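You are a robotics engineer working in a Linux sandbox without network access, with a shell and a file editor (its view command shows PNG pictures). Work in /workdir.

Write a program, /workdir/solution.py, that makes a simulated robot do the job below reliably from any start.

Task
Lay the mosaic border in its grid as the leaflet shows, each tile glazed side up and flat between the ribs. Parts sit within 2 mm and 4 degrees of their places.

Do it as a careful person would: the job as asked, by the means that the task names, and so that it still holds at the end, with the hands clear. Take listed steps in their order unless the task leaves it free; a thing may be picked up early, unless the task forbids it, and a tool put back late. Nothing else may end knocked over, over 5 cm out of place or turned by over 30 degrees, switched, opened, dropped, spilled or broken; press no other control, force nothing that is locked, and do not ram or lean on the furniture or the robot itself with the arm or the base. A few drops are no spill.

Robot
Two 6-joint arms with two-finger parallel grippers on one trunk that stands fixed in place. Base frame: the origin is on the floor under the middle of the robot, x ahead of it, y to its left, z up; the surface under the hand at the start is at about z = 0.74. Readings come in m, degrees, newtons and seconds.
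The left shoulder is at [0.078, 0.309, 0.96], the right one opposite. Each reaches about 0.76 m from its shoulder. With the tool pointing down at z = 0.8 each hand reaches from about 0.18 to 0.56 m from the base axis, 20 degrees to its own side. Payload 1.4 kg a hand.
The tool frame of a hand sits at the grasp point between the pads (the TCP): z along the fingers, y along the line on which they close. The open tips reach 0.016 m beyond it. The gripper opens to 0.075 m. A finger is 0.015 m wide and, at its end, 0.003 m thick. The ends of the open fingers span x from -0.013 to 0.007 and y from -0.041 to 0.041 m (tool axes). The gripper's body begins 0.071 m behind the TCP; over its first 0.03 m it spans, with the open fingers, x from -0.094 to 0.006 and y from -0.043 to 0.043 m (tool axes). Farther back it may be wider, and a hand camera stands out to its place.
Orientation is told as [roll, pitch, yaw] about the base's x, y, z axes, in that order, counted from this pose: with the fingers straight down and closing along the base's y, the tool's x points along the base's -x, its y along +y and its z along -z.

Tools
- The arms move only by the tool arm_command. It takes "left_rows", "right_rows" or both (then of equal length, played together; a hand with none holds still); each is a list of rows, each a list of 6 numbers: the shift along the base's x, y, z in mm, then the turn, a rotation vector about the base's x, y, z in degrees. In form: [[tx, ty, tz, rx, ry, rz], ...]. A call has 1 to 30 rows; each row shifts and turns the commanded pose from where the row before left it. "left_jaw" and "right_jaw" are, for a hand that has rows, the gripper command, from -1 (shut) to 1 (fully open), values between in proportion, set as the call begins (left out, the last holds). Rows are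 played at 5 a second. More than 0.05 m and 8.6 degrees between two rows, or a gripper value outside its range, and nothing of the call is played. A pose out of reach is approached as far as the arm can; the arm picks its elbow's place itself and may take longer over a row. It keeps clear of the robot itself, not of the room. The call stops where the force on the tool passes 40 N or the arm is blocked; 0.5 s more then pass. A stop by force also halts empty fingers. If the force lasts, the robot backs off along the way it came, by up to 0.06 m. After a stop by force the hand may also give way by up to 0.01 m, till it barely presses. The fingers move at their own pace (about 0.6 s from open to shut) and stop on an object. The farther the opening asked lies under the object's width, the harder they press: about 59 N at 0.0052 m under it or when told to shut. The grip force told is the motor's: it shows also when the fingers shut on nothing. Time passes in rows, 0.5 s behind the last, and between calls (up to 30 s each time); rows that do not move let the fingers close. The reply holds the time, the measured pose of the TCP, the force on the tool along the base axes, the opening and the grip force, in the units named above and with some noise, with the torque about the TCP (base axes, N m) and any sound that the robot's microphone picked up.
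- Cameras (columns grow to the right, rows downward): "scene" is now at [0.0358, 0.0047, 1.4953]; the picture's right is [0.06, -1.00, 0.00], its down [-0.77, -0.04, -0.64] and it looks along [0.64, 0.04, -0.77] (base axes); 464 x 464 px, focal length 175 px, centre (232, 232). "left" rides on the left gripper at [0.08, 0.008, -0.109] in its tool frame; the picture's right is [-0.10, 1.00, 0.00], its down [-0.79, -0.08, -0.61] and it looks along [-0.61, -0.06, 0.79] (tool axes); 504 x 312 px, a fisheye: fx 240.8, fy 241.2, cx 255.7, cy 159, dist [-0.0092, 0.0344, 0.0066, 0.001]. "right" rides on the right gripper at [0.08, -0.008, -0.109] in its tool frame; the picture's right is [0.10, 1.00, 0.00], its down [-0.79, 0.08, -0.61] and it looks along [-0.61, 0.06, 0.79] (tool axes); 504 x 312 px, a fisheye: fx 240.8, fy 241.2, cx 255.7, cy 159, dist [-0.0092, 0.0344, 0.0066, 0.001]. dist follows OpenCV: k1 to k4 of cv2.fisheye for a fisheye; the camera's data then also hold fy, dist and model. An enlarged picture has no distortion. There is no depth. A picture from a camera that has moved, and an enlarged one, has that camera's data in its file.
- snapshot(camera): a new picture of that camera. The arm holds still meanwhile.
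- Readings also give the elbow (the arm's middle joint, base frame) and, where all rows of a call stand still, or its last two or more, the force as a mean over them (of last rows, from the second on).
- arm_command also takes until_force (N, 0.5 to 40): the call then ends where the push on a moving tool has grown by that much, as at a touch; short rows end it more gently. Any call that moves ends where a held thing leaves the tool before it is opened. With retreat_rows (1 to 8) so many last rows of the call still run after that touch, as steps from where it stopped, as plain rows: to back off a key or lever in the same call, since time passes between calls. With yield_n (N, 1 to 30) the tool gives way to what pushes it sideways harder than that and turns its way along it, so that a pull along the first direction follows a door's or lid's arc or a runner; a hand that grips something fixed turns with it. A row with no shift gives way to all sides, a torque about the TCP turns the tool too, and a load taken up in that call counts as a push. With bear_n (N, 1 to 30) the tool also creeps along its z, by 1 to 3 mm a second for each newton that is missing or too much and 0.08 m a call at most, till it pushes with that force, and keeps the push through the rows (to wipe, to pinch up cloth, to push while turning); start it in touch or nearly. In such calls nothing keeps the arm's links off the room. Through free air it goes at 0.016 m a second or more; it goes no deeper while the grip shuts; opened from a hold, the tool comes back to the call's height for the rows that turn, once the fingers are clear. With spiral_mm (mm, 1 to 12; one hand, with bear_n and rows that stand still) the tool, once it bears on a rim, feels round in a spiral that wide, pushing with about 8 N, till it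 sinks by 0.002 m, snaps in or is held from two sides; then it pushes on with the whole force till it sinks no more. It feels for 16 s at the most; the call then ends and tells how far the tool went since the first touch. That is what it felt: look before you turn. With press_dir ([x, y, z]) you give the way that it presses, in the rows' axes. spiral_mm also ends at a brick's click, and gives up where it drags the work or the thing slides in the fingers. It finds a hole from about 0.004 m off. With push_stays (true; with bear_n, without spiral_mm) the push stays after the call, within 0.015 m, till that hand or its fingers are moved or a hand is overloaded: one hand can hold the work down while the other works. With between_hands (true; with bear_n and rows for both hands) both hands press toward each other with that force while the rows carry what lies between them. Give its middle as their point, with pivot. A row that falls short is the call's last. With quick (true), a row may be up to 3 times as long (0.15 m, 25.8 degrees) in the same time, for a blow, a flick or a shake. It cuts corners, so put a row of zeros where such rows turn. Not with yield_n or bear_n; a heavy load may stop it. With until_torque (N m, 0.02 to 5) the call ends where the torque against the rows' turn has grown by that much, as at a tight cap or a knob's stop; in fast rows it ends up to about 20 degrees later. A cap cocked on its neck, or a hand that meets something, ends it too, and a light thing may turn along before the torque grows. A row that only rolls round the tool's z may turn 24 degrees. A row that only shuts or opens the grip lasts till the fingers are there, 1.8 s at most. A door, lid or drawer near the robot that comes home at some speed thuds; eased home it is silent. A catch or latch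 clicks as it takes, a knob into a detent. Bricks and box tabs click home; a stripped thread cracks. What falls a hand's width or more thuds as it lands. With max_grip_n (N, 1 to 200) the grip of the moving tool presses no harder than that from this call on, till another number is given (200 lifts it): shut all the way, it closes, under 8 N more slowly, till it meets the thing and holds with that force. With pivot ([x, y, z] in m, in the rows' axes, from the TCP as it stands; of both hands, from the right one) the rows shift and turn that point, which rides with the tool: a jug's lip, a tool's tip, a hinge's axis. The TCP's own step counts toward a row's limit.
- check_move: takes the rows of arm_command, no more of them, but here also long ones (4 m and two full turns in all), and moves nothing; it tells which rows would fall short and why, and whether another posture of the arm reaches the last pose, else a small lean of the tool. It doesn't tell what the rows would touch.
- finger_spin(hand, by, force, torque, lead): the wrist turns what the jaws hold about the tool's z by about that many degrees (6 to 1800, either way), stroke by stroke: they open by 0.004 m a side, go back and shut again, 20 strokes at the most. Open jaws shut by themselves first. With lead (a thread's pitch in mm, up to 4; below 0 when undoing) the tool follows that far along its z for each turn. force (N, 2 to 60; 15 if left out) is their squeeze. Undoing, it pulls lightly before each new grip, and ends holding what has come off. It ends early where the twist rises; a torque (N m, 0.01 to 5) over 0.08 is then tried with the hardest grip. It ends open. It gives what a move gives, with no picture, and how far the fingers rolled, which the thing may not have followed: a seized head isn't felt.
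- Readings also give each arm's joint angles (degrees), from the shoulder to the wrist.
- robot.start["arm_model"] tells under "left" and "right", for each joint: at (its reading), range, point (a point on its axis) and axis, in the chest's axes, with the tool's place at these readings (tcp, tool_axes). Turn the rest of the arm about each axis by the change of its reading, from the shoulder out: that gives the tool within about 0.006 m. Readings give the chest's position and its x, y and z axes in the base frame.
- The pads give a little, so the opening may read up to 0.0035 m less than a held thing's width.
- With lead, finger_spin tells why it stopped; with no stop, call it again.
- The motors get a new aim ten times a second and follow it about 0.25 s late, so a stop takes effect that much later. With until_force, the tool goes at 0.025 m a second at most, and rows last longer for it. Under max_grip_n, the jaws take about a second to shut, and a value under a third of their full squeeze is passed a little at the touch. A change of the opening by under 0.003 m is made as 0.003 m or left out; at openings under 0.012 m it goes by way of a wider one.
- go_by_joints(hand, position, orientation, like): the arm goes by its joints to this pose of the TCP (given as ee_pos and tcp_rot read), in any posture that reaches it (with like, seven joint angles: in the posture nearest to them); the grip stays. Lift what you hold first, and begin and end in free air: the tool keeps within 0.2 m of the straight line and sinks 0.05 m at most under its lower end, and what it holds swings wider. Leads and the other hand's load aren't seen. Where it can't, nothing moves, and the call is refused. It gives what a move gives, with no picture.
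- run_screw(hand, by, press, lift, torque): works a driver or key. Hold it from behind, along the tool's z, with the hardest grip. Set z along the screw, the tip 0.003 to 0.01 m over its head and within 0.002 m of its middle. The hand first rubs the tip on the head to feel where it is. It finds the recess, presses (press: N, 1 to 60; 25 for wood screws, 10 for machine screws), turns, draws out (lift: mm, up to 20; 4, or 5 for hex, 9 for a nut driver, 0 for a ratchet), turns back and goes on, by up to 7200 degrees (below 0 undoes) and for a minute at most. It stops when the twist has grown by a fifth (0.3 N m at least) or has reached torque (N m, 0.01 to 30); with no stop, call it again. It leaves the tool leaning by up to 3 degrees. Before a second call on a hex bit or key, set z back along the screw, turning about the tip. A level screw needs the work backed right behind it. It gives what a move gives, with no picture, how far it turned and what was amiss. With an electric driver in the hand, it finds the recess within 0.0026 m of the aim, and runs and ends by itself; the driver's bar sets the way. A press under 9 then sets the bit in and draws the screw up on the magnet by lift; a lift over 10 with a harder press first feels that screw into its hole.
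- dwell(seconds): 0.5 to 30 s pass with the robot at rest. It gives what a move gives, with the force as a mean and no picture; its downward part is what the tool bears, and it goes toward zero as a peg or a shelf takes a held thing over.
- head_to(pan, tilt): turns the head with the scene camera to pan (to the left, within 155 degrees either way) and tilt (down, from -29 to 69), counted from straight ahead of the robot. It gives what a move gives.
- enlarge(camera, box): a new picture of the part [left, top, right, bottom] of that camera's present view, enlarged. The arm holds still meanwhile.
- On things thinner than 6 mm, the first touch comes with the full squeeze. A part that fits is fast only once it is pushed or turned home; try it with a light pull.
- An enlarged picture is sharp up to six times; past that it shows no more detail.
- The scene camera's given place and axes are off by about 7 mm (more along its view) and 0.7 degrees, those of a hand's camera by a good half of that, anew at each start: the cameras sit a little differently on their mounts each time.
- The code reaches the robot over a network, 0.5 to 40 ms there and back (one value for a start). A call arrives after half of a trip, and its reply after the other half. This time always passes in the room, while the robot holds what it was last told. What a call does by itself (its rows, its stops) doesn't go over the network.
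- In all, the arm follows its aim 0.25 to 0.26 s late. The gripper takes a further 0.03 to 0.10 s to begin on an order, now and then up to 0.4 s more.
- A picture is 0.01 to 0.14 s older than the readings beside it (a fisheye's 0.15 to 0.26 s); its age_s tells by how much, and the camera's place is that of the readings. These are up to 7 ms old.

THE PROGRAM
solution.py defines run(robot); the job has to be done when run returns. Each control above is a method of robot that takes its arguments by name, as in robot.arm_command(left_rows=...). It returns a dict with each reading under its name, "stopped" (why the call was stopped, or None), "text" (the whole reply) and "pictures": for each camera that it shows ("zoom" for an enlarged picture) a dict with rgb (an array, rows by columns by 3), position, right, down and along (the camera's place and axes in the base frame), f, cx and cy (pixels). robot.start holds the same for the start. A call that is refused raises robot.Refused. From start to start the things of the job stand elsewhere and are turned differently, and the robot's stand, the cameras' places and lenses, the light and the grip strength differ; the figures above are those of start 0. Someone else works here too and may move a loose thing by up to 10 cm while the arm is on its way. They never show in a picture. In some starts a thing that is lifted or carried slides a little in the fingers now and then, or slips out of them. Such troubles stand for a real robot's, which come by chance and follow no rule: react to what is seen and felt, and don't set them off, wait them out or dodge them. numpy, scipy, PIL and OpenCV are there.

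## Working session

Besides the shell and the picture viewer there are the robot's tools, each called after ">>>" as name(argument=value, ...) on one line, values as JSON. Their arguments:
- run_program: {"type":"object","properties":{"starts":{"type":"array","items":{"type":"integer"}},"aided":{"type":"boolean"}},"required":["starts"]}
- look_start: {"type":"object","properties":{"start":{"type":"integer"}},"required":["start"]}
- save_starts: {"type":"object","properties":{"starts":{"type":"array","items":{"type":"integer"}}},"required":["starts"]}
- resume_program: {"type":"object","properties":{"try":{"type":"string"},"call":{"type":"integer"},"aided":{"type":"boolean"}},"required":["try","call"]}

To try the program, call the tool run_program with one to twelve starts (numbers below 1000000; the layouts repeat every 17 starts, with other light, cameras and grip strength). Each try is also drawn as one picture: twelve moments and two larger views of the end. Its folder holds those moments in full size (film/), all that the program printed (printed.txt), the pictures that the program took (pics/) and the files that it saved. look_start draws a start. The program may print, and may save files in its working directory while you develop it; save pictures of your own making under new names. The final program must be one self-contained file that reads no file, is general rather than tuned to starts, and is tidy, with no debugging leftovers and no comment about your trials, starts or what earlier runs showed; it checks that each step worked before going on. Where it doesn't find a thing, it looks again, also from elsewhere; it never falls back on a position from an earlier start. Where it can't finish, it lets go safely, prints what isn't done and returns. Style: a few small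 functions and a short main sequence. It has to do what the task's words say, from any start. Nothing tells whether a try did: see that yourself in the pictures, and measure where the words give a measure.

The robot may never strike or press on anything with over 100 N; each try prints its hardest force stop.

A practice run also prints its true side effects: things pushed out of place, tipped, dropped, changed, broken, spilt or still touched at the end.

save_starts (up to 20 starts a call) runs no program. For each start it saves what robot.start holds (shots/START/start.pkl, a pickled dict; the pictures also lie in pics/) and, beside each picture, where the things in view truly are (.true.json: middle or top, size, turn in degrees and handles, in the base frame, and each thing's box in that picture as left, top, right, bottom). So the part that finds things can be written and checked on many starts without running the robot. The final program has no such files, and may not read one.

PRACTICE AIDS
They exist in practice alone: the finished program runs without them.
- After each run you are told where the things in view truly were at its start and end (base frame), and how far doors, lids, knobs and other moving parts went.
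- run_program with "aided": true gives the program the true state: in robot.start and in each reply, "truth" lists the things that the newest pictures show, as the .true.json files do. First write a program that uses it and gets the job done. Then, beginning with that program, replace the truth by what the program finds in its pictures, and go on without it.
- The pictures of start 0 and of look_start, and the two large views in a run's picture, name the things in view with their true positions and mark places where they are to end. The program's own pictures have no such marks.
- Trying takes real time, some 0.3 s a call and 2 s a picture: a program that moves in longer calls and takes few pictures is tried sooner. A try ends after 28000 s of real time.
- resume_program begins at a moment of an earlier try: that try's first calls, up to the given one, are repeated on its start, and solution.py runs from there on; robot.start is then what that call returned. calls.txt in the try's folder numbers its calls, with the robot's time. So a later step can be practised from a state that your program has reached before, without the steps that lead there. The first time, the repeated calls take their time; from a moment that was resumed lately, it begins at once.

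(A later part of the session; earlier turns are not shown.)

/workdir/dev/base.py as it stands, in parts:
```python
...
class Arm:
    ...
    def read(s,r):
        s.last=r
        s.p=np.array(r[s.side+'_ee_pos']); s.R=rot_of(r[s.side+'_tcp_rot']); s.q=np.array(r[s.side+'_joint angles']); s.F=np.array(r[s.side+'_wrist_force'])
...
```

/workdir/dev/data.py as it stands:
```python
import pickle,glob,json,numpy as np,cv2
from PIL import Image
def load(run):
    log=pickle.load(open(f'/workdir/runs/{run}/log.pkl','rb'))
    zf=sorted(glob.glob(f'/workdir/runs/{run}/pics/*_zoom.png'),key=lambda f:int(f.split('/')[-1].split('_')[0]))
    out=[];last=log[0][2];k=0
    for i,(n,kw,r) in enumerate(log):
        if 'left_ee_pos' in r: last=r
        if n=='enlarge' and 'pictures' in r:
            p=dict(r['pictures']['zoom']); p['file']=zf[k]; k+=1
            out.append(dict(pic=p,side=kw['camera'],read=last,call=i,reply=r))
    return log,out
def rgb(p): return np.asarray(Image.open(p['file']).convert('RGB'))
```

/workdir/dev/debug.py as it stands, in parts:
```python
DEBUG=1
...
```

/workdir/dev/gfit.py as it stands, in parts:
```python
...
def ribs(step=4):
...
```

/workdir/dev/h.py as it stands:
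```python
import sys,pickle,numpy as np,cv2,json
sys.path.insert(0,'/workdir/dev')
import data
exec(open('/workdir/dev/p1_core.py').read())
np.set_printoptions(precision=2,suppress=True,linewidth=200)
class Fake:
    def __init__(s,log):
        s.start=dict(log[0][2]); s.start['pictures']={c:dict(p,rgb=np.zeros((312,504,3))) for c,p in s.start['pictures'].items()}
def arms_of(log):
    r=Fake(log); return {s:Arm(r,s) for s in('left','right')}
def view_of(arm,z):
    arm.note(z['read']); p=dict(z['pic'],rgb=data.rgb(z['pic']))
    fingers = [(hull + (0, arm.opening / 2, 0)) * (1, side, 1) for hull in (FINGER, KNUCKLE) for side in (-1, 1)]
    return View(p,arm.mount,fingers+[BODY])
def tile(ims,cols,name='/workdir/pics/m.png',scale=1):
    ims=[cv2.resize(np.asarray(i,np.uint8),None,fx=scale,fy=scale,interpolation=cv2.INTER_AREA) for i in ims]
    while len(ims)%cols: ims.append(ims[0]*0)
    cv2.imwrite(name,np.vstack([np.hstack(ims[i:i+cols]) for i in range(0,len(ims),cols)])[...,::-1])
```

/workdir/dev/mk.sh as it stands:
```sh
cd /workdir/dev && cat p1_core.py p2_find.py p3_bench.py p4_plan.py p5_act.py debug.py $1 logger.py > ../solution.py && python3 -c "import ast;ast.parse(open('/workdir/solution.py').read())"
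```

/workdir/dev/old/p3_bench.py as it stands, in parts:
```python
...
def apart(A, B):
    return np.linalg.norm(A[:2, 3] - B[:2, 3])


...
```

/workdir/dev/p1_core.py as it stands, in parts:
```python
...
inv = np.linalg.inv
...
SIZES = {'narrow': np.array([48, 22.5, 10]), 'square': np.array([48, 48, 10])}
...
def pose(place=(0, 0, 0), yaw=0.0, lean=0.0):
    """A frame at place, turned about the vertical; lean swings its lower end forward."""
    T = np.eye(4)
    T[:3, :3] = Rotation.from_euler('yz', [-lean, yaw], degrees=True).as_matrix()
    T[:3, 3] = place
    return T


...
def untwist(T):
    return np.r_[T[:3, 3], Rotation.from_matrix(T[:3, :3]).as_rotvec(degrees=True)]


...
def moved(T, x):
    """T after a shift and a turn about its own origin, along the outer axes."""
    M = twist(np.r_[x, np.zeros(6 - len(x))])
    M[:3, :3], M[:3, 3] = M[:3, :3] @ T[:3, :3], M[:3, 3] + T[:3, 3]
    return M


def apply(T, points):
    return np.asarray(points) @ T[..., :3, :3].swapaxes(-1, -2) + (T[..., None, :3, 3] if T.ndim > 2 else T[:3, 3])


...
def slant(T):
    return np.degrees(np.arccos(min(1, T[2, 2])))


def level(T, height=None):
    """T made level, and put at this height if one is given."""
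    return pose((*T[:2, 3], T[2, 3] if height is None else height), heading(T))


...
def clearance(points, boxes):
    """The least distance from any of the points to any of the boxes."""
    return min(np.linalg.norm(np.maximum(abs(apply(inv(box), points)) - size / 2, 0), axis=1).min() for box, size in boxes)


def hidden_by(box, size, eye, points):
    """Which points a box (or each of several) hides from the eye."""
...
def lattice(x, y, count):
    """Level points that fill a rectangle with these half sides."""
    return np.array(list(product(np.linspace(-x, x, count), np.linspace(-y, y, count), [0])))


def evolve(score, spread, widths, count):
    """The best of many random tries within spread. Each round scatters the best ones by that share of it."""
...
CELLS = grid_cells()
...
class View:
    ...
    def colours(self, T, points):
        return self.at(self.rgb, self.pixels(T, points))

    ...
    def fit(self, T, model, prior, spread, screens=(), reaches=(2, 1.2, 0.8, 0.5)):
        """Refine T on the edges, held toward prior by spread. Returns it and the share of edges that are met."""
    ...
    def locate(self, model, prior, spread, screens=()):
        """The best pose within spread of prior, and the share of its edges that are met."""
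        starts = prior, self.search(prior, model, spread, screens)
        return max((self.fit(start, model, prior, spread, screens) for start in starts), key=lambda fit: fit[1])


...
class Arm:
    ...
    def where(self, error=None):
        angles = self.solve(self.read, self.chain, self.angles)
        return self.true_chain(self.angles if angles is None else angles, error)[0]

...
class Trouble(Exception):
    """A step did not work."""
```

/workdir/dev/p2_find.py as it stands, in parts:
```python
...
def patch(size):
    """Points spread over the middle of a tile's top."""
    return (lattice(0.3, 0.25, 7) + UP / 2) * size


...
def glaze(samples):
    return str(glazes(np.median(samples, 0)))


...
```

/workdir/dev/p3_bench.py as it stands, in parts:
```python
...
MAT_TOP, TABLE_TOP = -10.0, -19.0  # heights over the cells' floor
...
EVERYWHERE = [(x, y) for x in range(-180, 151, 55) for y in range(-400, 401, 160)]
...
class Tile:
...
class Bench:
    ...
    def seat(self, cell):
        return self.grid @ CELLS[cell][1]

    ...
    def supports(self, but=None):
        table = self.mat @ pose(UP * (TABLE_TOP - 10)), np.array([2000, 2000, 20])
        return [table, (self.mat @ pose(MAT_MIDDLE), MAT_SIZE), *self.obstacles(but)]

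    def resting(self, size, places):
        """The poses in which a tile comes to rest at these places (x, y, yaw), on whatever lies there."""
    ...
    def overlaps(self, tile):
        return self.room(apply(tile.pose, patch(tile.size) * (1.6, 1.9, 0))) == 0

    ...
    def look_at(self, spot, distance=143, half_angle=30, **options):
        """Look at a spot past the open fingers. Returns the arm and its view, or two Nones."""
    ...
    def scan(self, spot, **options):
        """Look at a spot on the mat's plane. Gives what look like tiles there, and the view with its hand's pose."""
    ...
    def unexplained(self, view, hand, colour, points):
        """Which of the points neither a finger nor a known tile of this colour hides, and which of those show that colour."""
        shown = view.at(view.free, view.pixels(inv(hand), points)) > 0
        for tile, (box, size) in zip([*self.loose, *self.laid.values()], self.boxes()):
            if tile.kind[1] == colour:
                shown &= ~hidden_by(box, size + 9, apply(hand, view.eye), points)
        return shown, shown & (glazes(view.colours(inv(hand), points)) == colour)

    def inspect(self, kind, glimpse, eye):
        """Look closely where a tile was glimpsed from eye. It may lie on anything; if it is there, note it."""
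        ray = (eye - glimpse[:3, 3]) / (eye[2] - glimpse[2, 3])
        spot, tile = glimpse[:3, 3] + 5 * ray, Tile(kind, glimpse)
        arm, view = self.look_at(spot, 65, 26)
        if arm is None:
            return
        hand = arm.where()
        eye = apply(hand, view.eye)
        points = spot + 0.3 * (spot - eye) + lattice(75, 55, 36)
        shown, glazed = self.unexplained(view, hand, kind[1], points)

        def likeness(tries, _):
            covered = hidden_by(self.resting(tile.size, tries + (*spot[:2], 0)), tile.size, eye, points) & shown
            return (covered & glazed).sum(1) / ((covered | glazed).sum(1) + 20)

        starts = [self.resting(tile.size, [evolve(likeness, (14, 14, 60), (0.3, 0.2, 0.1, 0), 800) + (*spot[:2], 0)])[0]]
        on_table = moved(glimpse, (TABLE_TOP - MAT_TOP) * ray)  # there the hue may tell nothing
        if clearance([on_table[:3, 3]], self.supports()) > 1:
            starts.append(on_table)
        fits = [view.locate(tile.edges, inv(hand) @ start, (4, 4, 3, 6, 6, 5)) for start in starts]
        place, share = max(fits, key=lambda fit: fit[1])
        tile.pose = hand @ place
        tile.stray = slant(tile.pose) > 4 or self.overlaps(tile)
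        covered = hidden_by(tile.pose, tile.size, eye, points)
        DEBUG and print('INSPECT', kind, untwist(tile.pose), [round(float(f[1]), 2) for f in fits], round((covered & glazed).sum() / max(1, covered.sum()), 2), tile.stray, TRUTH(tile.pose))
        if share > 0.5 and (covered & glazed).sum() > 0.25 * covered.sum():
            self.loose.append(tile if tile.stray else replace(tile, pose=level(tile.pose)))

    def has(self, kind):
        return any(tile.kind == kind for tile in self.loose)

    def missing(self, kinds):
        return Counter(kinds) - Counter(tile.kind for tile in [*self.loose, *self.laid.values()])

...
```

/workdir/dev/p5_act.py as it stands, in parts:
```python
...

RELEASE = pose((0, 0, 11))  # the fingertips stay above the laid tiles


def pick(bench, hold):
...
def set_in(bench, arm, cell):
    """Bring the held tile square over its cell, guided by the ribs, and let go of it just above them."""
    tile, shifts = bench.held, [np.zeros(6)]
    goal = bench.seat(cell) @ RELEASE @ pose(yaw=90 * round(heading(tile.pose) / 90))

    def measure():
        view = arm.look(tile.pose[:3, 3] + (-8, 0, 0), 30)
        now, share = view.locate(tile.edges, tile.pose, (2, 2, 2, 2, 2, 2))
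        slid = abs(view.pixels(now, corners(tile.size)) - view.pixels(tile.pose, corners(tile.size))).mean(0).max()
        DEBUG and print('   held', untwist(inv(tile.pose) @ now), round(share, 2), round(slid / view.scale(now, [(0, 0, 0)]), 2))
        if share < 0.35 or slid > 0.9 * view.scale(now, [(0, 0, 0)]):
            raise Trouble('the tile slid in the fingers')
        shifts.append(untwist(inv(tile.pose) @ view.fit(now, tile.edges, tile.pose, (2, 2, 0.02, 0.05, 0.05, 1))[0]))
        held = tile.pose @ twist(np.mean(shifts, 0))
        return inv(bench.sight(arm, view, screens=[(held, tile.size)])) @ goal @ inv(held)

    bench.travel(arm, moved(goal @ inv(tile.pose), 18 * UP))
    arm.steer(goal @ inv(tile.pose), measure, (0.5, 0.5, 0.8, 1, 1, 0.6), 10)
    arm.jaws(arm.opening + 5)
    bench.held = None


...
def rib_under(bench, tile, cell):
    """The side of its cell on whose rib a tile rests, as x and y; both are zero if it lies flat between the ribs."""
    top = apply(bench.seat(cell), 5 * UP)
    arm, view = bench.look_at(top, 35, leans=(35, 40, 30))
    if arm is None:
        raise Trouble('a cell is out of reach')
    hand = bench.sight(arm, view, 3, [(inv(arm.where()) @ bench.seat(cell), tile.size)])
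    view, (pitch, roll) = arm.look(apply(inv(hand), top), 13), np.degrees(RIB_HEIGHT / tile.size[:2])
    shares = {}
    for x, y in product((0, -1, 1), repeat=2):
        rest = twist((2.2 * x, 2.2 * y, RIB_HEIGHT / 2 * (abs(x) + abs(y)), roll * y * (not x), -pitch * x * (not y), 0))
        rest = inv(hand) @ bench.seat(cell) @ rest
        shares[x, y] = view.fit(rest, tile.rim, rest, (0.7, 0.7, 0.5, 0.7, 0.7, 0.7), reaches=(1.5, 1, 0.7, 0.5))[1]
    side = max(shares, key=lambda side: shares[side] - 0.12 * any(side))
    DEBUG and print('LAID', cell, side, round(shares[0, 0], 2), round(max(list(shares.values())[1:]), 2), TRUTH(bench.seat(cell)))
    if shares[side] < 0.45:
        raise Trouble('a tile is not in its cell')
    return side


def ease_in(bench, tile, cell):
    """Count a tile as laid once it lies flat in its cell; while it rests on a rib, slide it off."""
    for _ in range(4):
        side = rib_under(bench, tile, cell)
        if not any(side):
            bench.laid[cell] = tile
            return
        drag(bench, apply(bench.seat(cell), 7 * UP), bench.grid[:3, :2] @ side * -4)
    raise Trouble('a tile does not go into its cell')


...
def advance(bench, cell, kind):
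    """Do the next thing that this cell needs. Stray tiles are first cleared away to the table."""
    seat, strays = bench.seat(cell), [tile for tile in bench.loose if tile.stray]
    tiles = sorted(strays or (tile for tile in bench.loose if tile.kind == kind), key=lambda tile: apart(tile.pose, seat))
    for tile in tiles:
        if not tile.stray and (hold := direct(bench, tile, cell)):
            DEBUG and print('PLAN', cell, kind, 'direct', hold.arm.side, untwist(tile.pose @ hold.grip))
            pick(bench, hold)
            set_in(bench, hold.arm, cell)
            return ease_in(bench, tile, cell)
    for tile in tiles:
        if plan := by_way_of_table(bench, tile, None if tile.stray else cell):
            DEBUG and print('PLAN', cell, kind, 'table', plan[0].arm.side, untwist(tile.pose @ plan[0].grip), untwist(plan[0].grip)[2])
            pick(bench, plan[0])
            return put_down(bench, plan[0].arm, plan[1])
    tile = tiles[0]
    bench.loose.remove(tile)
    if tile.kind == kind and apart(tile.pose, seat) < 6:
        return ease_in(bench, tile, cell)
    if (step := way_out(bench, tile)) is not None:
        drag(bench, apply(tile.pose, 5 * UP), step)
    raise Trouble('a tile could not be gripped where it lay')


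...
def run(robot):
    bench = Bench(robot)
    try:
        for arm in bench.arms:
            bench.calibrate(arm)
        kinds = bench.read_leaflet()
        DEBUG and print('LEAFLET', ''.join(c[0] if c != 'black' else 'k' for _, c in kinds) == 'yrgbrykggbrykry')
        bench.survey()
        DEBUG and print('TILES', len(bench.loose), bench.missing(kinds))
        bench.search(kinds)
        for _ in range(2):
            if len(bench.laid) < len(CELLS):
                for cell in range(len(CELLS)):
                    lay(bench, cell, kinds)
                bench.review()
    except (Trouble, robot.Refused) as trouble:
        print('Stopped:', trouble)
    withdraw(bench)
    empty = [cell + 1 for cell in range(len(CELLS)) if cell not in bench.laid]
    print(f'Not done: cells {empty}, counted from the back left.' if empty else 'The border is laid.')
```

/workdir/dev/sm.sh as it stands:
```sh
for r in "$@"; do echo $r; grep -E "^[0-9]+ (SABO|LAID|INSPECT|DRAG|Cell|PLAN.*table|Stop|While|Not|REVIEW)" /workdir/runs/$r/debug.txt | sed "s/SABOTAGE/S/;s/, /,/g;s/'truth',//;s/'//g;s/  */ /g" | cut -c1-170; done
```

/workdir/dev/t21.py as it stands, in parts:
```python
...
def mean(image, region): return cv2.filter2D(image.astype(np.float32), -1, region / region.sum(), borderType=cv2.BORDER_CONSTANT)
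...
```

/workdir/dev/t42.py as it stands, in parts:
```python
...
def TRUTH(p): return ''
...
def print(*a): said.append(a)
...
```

```bash
cd /workdir/dev; python3 - <<'E'
def sub(f,a,b):
    s=open(f).read();assert s.count(a)==1,(f,a,s.count(a));open(f,'w').write(s.replace(a,b))
s=open('p3_bench.py').read()
a=s.index("    def inspect(");b=s.index("    def has(")
s=s[:a]+'''    def inspect(self, kinds, glimpse, eye):
        """Look closely where a tile was glimpsed from eye, lying on anything. If it is of one of these kinds, note it."""
        ray = (eye - glimpse.pose[:3, 3]) / (eye[2] - glimpse.pose[2, 3])
        spot = glimpse.pose[:3, 3] + 5 * ray
        arm, view = self.look_at(spot, 65, 26)
        if arm is None:
            return
        hand = arm.where()
        eye = apply(hand, view.eye)
        points = spot + 0.3 * (spot - eye) + lattice(75, 55, 36)
        shown, glazed = self.unexplained(view, hand, glimpse.kind[1], points)

        def likeliest(size):
            def likeness(tries, _):
                covered = hidden_by(self.resting(size, tries + (*spot[:2], 0)), size, eye, points) & shown
                return (covered & glazed).sum(1) / ((covered | glazed).sum(1) + 20)
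            return self.resting(size, [evolve(likeness, (14, 14, 60), (0.3, 0.2, 0.1, 0), 800) + (*spot[:2], 0)])[0]

        guesses = [Tile(kind, likeliest(SIZES[kind[0]])) for kind in kinds]
        on_table = moved(glimpse.pose, (TABLE_TOP - MAT_TOP) * ray)  # there the hue may tell nothing
        if clearance([on_table[:3, 3]], self.supports()) > 1:
            guesses += [Tile(kind, on_table) for kind in kinds]
        fits = [(*view.locate(tile.edges, inv(hand) @ tile.pose, (4, 4, 3, 6, 6, 5)), tile) for tile in guesses]
        place, share, tile = max(fits, key=lambda fit: fit[1])
        tile.pose = hand @ place
        tile.stray = slant(tile.pose) > 4 or self.overlaps(tile)
        covered = hidden_by(tile.pose, tile.size, eye, points)
        DEBUG and print('INSPECT', tile.kind, untwist(tile.pose), [round(float(f[1]), 2) for f in fits], round((covered & glazed).sum() / max(1, covered.sum()), 2), tile.stray, TRUTH(tile.pose))
        if share > 0.5 and (covered & glazed).sum() > 0.25 * covered.sum():
            self.loose.append(tile if tile.stray else replace(tile, pose=level(tile.pose)))

'''+s[b:]
a=s.index("    def missing(")
s=s[:a]+'''    def stock(self):
        return Counter(tile.kind for tile in [*self.loose, *self.laid.values()])

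    def search(self, kinds):
        """Look round, from the hand outward and then from another side, until all tiles of these kinds are known."""
        surplus = self.stock() - Counter(kinds)  # some of these must have been mistaken
        self.loose = [tile for tile in self.loose if tile.kind not in surplus]
        near = apply(inv(self.mat), self.out[0].where()[:3, 3])[:2]
        spots = sorted([near] + EVERYWHERE, key=lambda spot: np.linalg.norm(np.subtract(spot, near) * (2, 1)))
        for yaw, spot in product((0, 35), spots):
            if self.stock() >= Counter(kinds):
                return
            for tile, view, hand in self.scan(spot, yaws=[yaw]):
                missing = [kind for kind in Counter(kinds) - self.stock() if kind[1] == tile.kind[1]]
                _, glazed = self.unexplained(view, hand, tile.kind[1], apply(tile.pose, patch(tile.size)))
                DEBUG and print('   glimpse', tile.kind, untwist(tile.pose)[[0, 1, 5]], round(tile.clarity, 2), glazed.mean())
                if missing and glazed.mean() > 0.25:
                    self.inspect(missing, tile, apply(hand, view.eye))

    def review(self):
        """Look over the mosaic, and strike off the laid tiles whose cells do not show their colour."""
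        for side in (-1, 1):
            arm, view = self.look_at(apply(self.grid, (0, 80 * side, 10)))
            for cell, tile in list(self.laid.items()):
                if arm and side * CELLS[cell][1][1, 3] >= 0:
                    DEBUG and print('   review', cell, tile.kind, np.median(view.colours(inv(arm.where()) @ self.seat(cell), patch(tile.size)), 0), glaze(view.colours(inv(arm.where()) @ self.seat(cell), patch(tile.size))))
                    if glaze(view.colours(inv(arm.where()) @ self.seat(cell), patch(tile.size))) != tile.kind[1]:
                        del self.laid[cell]
'''
open('p3_bench.py','w').write(s)
f='p5_act.py'
sub(f,"bench.missing(kinds))","Counter(kinds) - bench.stock())")
sub(f,"(0.5, 0.5, 0.8, 1, 1, 0.6)","(0.5, 0.5, 1.2, 1, 1, 0.6)")
sub(f,'''    """The side of its cell on whose rib a tile rests, as x and y; both are zero if it lies flat between the ribs."""''',
'''    """The side of its cell on whose rib a tile rests, as x and y: FLAT if it lies between the ribs, None if it is not there."""''')
sub(f,'''    if shares[side] < 0.45:
        raise Trouble('a tile is not in its cell')
    return side
''','''    return side if shares[side] > 0.45 else None
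''')
sub(f,'''        if not any(side):
            bench.laid[cell] = tile
            return
''','''        if side is None:
            raise Trouble('a tile is not in its cell')
        if side == FLAT:
            bench.laid[cell] = tile
            return
''')
sub(f,"RELEASE = pose((0, 0, 11))  # the fingertips stay above the laid tiles\n","RELEASE = pose((0, 0, 11))  # the fingertips stay above the laid tiles\nFLAT = (0, 0)\n")
sub(f,'''    for tile in tiles:
        if not tile.stray and (hold''','''    over_cell = tiles[0].kind == kind and apart(tiles[0].pose, seat) < 6
    if over_cell and rib_under(bench, tiles[0], cell) == FLAT:
        bench.loose.remove(tiles[0])
        bench.laid[cell] = tiles[0]
        return
    for tile in tiles:
        if not tile.stray and (hold''')
sub(f,"    if tile.kind == kind and apart(tile.pose, seat) < 6:\n        return ease_in","    if over_cell:\n        return ease_in")
E
python3 -V; bash mk.sh
```

```text
Python 3.13.15
```

>>> run_program(starts=[200,201,202,206], aided=true)

```text
start 200: the program ran to its end; ended at 926 s after 573 calls; force stops 0; side effects: none; picture: runs/026_start200/film.png
truly, at the start (base frame, m): mosaic grid middle [0.46, 0.03, 0.756], turned -90.0 degrees; square mosaic tile middle [0.495, -0.208, 0.754], turned -104.0 degrees; narrow mosaic tile middle [0.421, 0.334, 0.754], turned -92.0 degrees; square mosaic tile middle [0.589, -0.274, 0.754], turned -91.0 degrees; narrow mosaic tile middle [0.505, 0.252, 0.754], turned -86.0 degrees; square mosaic tile middle [0.587, -0.07, 0.754], turned -87.0 degrees; narrow mosaic tile middle [0.421, -0.274, 0.754], turned -87.0 degrees; square mosaic tile middle [0.505, -0.274, 0.754], turned -91.0 degrees; narrow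 mosaic tile middle [0.589, 0.252, 0.754], turned -90.0 degrees; square mosaic tile middle [0.505, 0.334, 0.754], turned -89.0 degrees; square mosaic tile middle [0.587, 0.13, 0.754], turned -94.0 degrees; narrow mosaic tile middle [0.421, -0.192, 0.754], turned -90.0 degrees; square mosaic tile middle [0.421, 0.252, 0.754], turned -92.0 degrees; narrow mosaic tile middle [0.587, 0.03, 0.754], turned -87.0 degrees; square mosaic tile middle [0.589, 0.334, 0.754], turned -93.0 degrees; square mosaic tile middle [0.589, -0.192, 0.754], turned -89.0 degrees
truly, at the end (base frame, m): mosaic grid middle [0.46, 0.03, 0.756], turned -90.0 degrees; square mosaic tile middle [0.438, 0.031, 0.764], turned -90.0 degrees; narrow mosaic tile middle [0.489, 0.119, 0.764], turned -89.0 degrees; square mosaic tile middle [0.438, 0.158, 0.764], turned -90.0 degrees; narrow mosaic tile middle [0.489, 0.044, 0.764], turned -90.0 degrees; square mosaic tile middle [0.489, 0.004, 0.764], turned -90.0 degrees; narrow mosaic tile middle [0.489, -0.033, 0.764], turned -90.0 degrees; square mosaic tile middle [0.489, -0.072, 0.764], turned -90.0 degrees; narrow mosaic tile middle [0.489, -0.11, 0.764], turned -90.0 degrees; square mosaic tile middle [0.489, 0.081, 0.764], turned -90.0 degrees; square mosaic tile middle [0.437, 0.107, 0.764], turned -90.0 degrees; narrow mosaic tile middle [0.438, 0.068, 0.764], turned -90.0 degrees; square mosaic tile middle [0.489, 0.157, 0.764], turned -90.0 degrees; narrow mosaic tile middle [0.438, -0.008, 0.764], turned -90.0 degrees; square mosaic tile middle [0.438, -0.047, 0.764], turned -90.0 degrees; square mosaic tile middle [0.438, -0.097, 0.764], turned -90.0 degrees
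LEAFLET True
TILES 15 Counter()
The border is laid.

start 201: the program ran to its end; ended at 1186 s after 728 calls; force stops 0; side effects: none; picture: runs/026_start201/film.png
truly, at the start (base frame, m): mosaic grid middle [0.46, 0.08, 0.756], turned -90.0 degrees; square mosaic tile middle [0.515, -0.151, 0.754], turned 151.0 degrees; narrow mosaic tile middle [0.415, 0.402, 0.754], turned 81.0 degrees; square mosaic tile middle [0.601, -0.206, 0.754], turned 93.0 degrees; narrow mosaic tile middle [0.513, 0.32, 0.754], turned -144.0 degrees; square mosaic tile middle [0.588, -0.004, 0.754], turned -100.0 degrees; narrow mosaic tile middle [0.421, -0.224, 0.754], turned -87.0 degrees; square mosaic tile middle [0.505, -0.224, 0.754], turned -91.0 degrees; narrow mosaic tile middle [0.589, 0.302, 0.754], turned -90.0 degrees; square mosaic tile middle [0.505, 0.384, 0.754], turned -89.0 degrees; square mosaic tile middle [0.587, 0.18, 0.754], turned -94.0 degrees; narrow mosaic tile middle [0.421, -0.142, 0.754], turned -90.0 degrees; square mosaic tile middle [0.421, 0.302, 0.754], turned -92.0 degrees; narrow mosaic tile middle [0.587, 0.08, 0.754], turned -87.0 degrees; square mosaic tile middle [0.6, 0.397, 0.754], turned 62.0 degrees; square mosaic tile middle [0.589, -0.142, 0.754], turned -89.0 degrees
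truly, at the end (base frame, m): mosaic grid middle [0.461, 0.081, 0.756], turned -90.0 degrees; square mosaic tile middle [0.438, 0.081, 0.764], turned -180.0 degrees; narrow mosaic tile middle [0.489, 0.169, 0.764], turned 90.0 degrees; square mosaic tile middle [0.438, 0.208, 0.764], turned 90.0 degrees; narrow mosaic tile middle [0.489, 0.094, 0.764], turned -90.0 degrees; square mosaic tile middle [0.438, 0.004, 0.764], turned -90.0 degrees; narrow mosaic tile middle [0.489, 0.017, 0.764], turned -90.0 degrees; square mosaic tile middle [0.489, -0.022, 0.764], turned -90.0 degrees; narrow mosaic tile middle [0.489, -0.06, 0.764], turned -90.0 degrees; square mosaic tile middle [0.489, 0.131, 0.764], turned -90.0 degrees; square mosaic tile middle [0.438, 0.157, 0.764], turned -90.0 degrees; narrow mosaic tile middle [0.438, 0.119, 0.764], turned -90.0 degrees; square mosaic tile middle [0.489, 0.208, 0.764], turned -90.0 degrees; narrow mosaic tile middle [0.438, 0.043, 0.764], turned -90.0 degrees; square mosaic tile middle [0.489, 0.055, 0.764], turned 90.0 degrees; square mosaic tile middle [0.438, -0.047, 0.764], turned -90.0 degrees
LEAFLET True
TILES 13 Counter({('square', 'yellow'): 1, ('square', 'red'): 1, ('narrow', 'yellow'): 1})
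The border is laid.

start 202: the program ran to its end; ended at 951 s after 594 calls; force stops 0; side effects: none; picture: runs/026_start202/film.png
truly, at the start (base frame, m): mosaic grid middle [0.46, -0.07, 0.756], turned -90.0 degrees; square mosaic tile middle [0.505, -0.292, 0.754], turned -89.0 degrees; narrow mosaic tile middle [0.421, 0.234, 0.754], turned -92.0 degrees; square mosaic tile middle [0.589, -0.374, 0.754], turned -91.0 degrees; narrow mosaic tile middle [0.51, 0.171, 0.754], turned -114.0 degrees; square mosaic tile middle [0.587, -0.17, 0.754], turned -87.0 degrees; narrow mosaic tile middle [0.441, -0.381, 0.754], turned -163.0 degrees; square mosaic tile middle [0.505, -0.374, 0.754], turned -91.0 degrees; narrow mosaic tile middle [0.589, 0.152, 0.754], turned -90.0 degrees; square mosaic tile middle [0.505, 0.234, 0.754], turned -89.0 degrees; square mosaic tile middle [0.573, 0.019, 0.754], turned 61.0 degrees; narrow mosaic tile middle [0.421, -0.292, 0.754], turned -90.0 degrees; square mosaic tile middle [0.421, 0.152, 0.754], turned -92.0 degrees; narrow mosaic tile middle [0.581, -0.055, 0.754], turned 32.0 degrees; square mosaic tile middle [0.589, 0.234, 0.754], turned -93.0 degrees; square mosaic tile middle [0.589, -0.292, 0.754], turned -89.0 degrees
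truly, at the end (base frame, m): mosaic grid middle [0.46, -0.069, 0.756], turned -90.0 degrees; square mosaic tile middle [0.438, -0.069, 0.764], turned -90.0 degrees; narrow mosaic tile middle [0.488, 0.02, 0.764], turned -90.0 degrees; square mosaic tile middle [0.438, 0.058, 0.764], turned -90.0 degrees; narrow mosaic tile middle [0.489, -0.056, 0.764], turned -90.0 degrees; square mosaic tile middle [0.489, -0.095, 0.764], turned -90.0 degrees; narrow mosaic tile middle [0.489, -0.133, 0.764], turned -90.0 degrees; square mosaic tile middle [0.489, -0.171, 0.764], turned -90.0 degrees; narrow mosaic tile middle [0.489, -0.209, 0.764], turned -89.0 degrees; square mosaic tile middle [0.489, -0.018, 0.764], turned -90.0 degrees; square mosaic tile middle [0.438, 0.007, 0.764], turned 90.0 degrees; narrow mosaic tile middle [0.438, -0.032, 0.764], turned -90.0 degrees; square mosaic tile middle [0.489, 0.058, 0.764], turned -90.0 degrees; narrow mosaic tile middle [0.438, -0.108, 0.764], turned -90.0 degrees; square mosaic tile middle [0.438, -0.146, 0.764], turned -90.0 degrees; square mosaic tile middle [0.438, -0.197, 0.764], turned -90.0 degrees
LEAFLET True
TILES 15 Counter()
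The border is laid.

start 206: the program ran to its end; ended at 913 s after 575 calls; force stops 0; side effects: none; picture: runs/026_start206/film.png
truly, at the start (base frame, m): mosaic grid middle [0.46, -0.02, 0.756], turned -90.0 degrees; square mosaic tile middle [0.505, -0.242, 0.754], turned -89.0 degrees; narrow mosaic tile middle [0.421, 0.284, 0.754], turned -92.0 degrees; square mosaic tile middle [0.589, -0.324, 0.754], turned -91.0 degrees; narrow mosaic tile middle [0.505, 0.202, 0.754], turned -86.0 degrees; square mosaic tile middle [0.587, -0.12, 0.754], turned -87.0 degrees; narrow mosaic tile middle [0.421, -0.324, 0.754], turned -87.0 degrees; square mosaic tile middle [0.524, -0.314, 0.754], turned 172.0 degrees; narrow mosaic tile middle [0.589, 0.202, 0.754], turned -90.0 degrees; square mosaic tile middle [0.505, 0.284, 0.754], turned -89.0 degrees; square mosaic tile middle [0.587, 0.08, 0.754], turned -94.0 degrees; narrow mosaic tile middle [0.404, -0.232, 0.754], turned 57.0 degrees; square mosaic tile middle [0.421, 0.202, 0.754], turned -92.0 degrees; narrow mosaic tile middle [0.577, -0.04, 0.754], turned 13.0 degrees; square mosaic tile middle [0.589, 0.284, 0.754], turned -93.0 degrees; square mosaic tile middle [0.589, -0.242, 0.754], turned -89.0 degrees
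truly, at the end (base frame, m): mosaic grid middle [0.46, -0.019, 0.756], turned -90.0 degrees; square mosaic tile middle [0.438, -0.02, 0.764], turned -90.0 degrees; narrow mosaic tile middle [0.489, 0.07, 0.764], turned -90.0 degrees; square mosaic tile middle [0.438, 0.109, 0.764], turned -90.0 degrees; narrow mosaic tile middle [0.488, -0.007, 0.764], turned -90.0 degrees; square mosaic tile middle [0.489, -0.044, 0.764], turned -90.0 degrees; narrow mosaic tile middle [0.489, -0.084, 0.764], turned -90.0 degrees; square mosaic tile middle [0.488, -0.122, 0.764], turned 180.0 degrees; narrow mosaic tile middle [0.489, -0.16, 0.764], turned -90.0 degrees; square mosaic tile middle [0.489, 0.031, 0.764], turned -90.0 degrees; square mosaic tile middle [0.438, 0.058, 0.764], turned -90.0 degrees; narrow mosaic tile middle [0.437, 0.019, 0.764], turned 90.0 degrees; square mosaic tile middle [0.489, 0.108, 0.764], turned -90.0 degrees; narrow mosaic tile middle [0.438, -0.058, 0.764], turned -91.0 degrees; square mosaic tile middle [0.438, -0.095, 0.764], turned -90.0 degrees; square mosaic tile middle [0.438, -0.147, 0.764], turned -90.0 degrees
LEAFLET True
TILES 15 Counter()
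The border is laid.
```

```bash
cd /workdir/dev; bash sm.sh 026_start200 026_start201 026_start202 026_start206 | grep -v "LAID .* (0,0)"; cat > t57.py <<'E'
from h import *
for run in sys.argv[1:]:
    log=pickle.load(open(f'/workdir/runs/{run}/log.pkl','rb'));last=None;print(run)
    for i,(n,k,r) in enumerate(log):
        for t in r.get('truth',[]):
            if 'grid' in t['name']:
                v=(t['centre'],t['yaw'])
                if v!=last: print(i,n,v)
                last=v
E
python3 t57.py 026_start200 026_start201 026_start202 026_start206; ls ../runs/026_start202; sed -i 's#runs/02\[0-5\]_start\*.))+sorted(glob.glob(./workdir/runs/01\[5-9\]_start\*#runs/026_start*#' t50.py; python3 t50.py
```

```text
026_start200
240 PLAN 7 (narrow,green) table left [584.51 249.86 748.13 -0.27 -20. -1.55] -5.0
285 PLAN 8 (square,green) table right [ 572.76 -282.95 748.15 -0.28 -15. -2.1 ] -5.0
416 PLAN 12 (narrow,black) table left [584.97 26.2 748.74 0.67 -40. 1.84] -5.0
461 Cell 13: the tile slid in the fingers
026_start201
54 INSPECT (narrow,yellow) [ 405.78 -227. 751.93 -1.03 1.88 1.79] [0.33,0.58] 0.98 False ([0.421,-0.224,0.754],-87.0,0)
56 INSPECT (square,yellow) [ 502.77 -154.53 751.23 -0.75 0.03 -29.82] [0.8] 0.94 False ([0.515,-0.151,0.754],151.0,0)
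58 INSPECT (narrow,red) [ 408.12 -142.67 752.61 -0.02 -0.11 0.05] [0.89,0.43] 0.93 False ([0.421,-0.142,0.754],-90.0,0)
72 INSPECT (square,red) [576.09 -11.07 753.92 0.09 0.59 78.78] [0.09,0.65] 0.86 False ([0.588,-0.004,0.754],-100.0,0)
121 INSPECT (narrow,red) [409.57 401.89 755.56 0.52 0.77 -10.23] [0.86] 0.94 False ([0.415,0.402,0.754],81.0,0)
182 LAID 1 (-1,0) 0.53 0.9 ([0.487,0.169,0.766],90.0,6)
197 DRAG [ 4. -0.05 -0. ] [ 3.05 0.88 -0.87] [ 4. 1.29 -11.36]
346 PLAN 7 (narrow,green) table left [578.08 299.8 748.67 -0.15 -20. -0.86] -5.0
402 PLAN 8 (square,green) table right [ 581.16 -213.55 747.93 0.49 -25. 2.22] -5.0
488 PLAN 10 (narrow,red) table right [ 401.97 -142.67 747.61 0. -5. 0.05] -5.0
579 PLAN 12 (narrow,black) table left [577.64 77.2 748.35 0.73 -34.99 2.31] -5.0
636 PLAN 13 (square,red) table left [575.89 -11.03 748.92 -3.92 -39.87 -10.76] -5.0
026_start202
250 PLAN 7 (narrow,green) table left [604.06 128.07 748.64 -0.05 -20. -0.29] -5.0
278 Cell 8: a tile is not where it was
286 INSPECT (narrow,green) [363.24 -32.36 746.34 0.48 -1.1 -0.83] [0.75,0.65] 0.93 False ([0.348,-0.008,0.745],-91.0,0)
441 PLAN 12 (narrow,black) table right [596.85 -83.53 748.59 8.15 -29.25 30.4 ] -5.0
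489 PLAN 13 (square,red) table left [604.06 209.98 748.52 -0.49 -14.99 -3.74] -5.0
026_start206
163 Cell 5: stopped in row 7 (right hand): the held thing left the tool; the commanded pose is now the measured one
171 INSPECT (square,red) [492.15 -53.4 767.9 -4.46 5.42 -87.58] [0.76] 0.98 True ([0.485,-0.046,0.766],-88.0,6)
174 LAID 4 (-1,0) 0.18 0.75 ([0.485,-0.046,0.766],-88.0,6)
174 PLAN 4 (square,red) table right [489.01 -53.55 770.26 1.04 -14.98 2.18] 2.0
274 PLAN 7 (narrow,green) table left [589.61 197.62 749.2 0.09 -20. 0.52] -5.0
321 PLAN 8 (square,green) table right [ 594.8 -331.16 748.02 0.1 -20. 0.57] -5.0
431 Cell 12: the tile slid in the fingers
463 PLAN 12 (narrow,black) table right [583.14 -48.08 748.62 3.58 -29.86 13.37] -5.0
026_start200
0 start ([0.46, 0.03, 0.756], -90.0)
026_start201
0 start ([0.46, 0.08, 0.756], -90.0)
631 arm_command ([0.46, 0.081, 0.756], -90.0)
703 arm_command ([0.461, 0.081, 0.756], -90.0)
026_start202
0 start ([0.46, -0.07, 0.756], -90.0)
186 arm_command ([0.46, -0.069, 0.756], -90.0)
026_start206
0 start ([0.46, -0.02, 0.756], -90.0)
385 arm_command ([0.46, -0.019, 0.756], -90.0)
calls.txt
debug.txt
film
film.png
fits.pkl
log.pkl
pics
printed.txt
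solution.py
52 58 1 landings mean 3.0 max 3 later rms [0.59 0.44 0.28]
58 65 22 landings mean 3.32 max 7 later rms [0.78 0.97 0.96]
65 75 18 landings mean 3.56 max 6 later rms [0.67 0.62 0.71]
75 120 19 landings mean 3.16 max 9 later rms [0.72 0.65 0.96]
```

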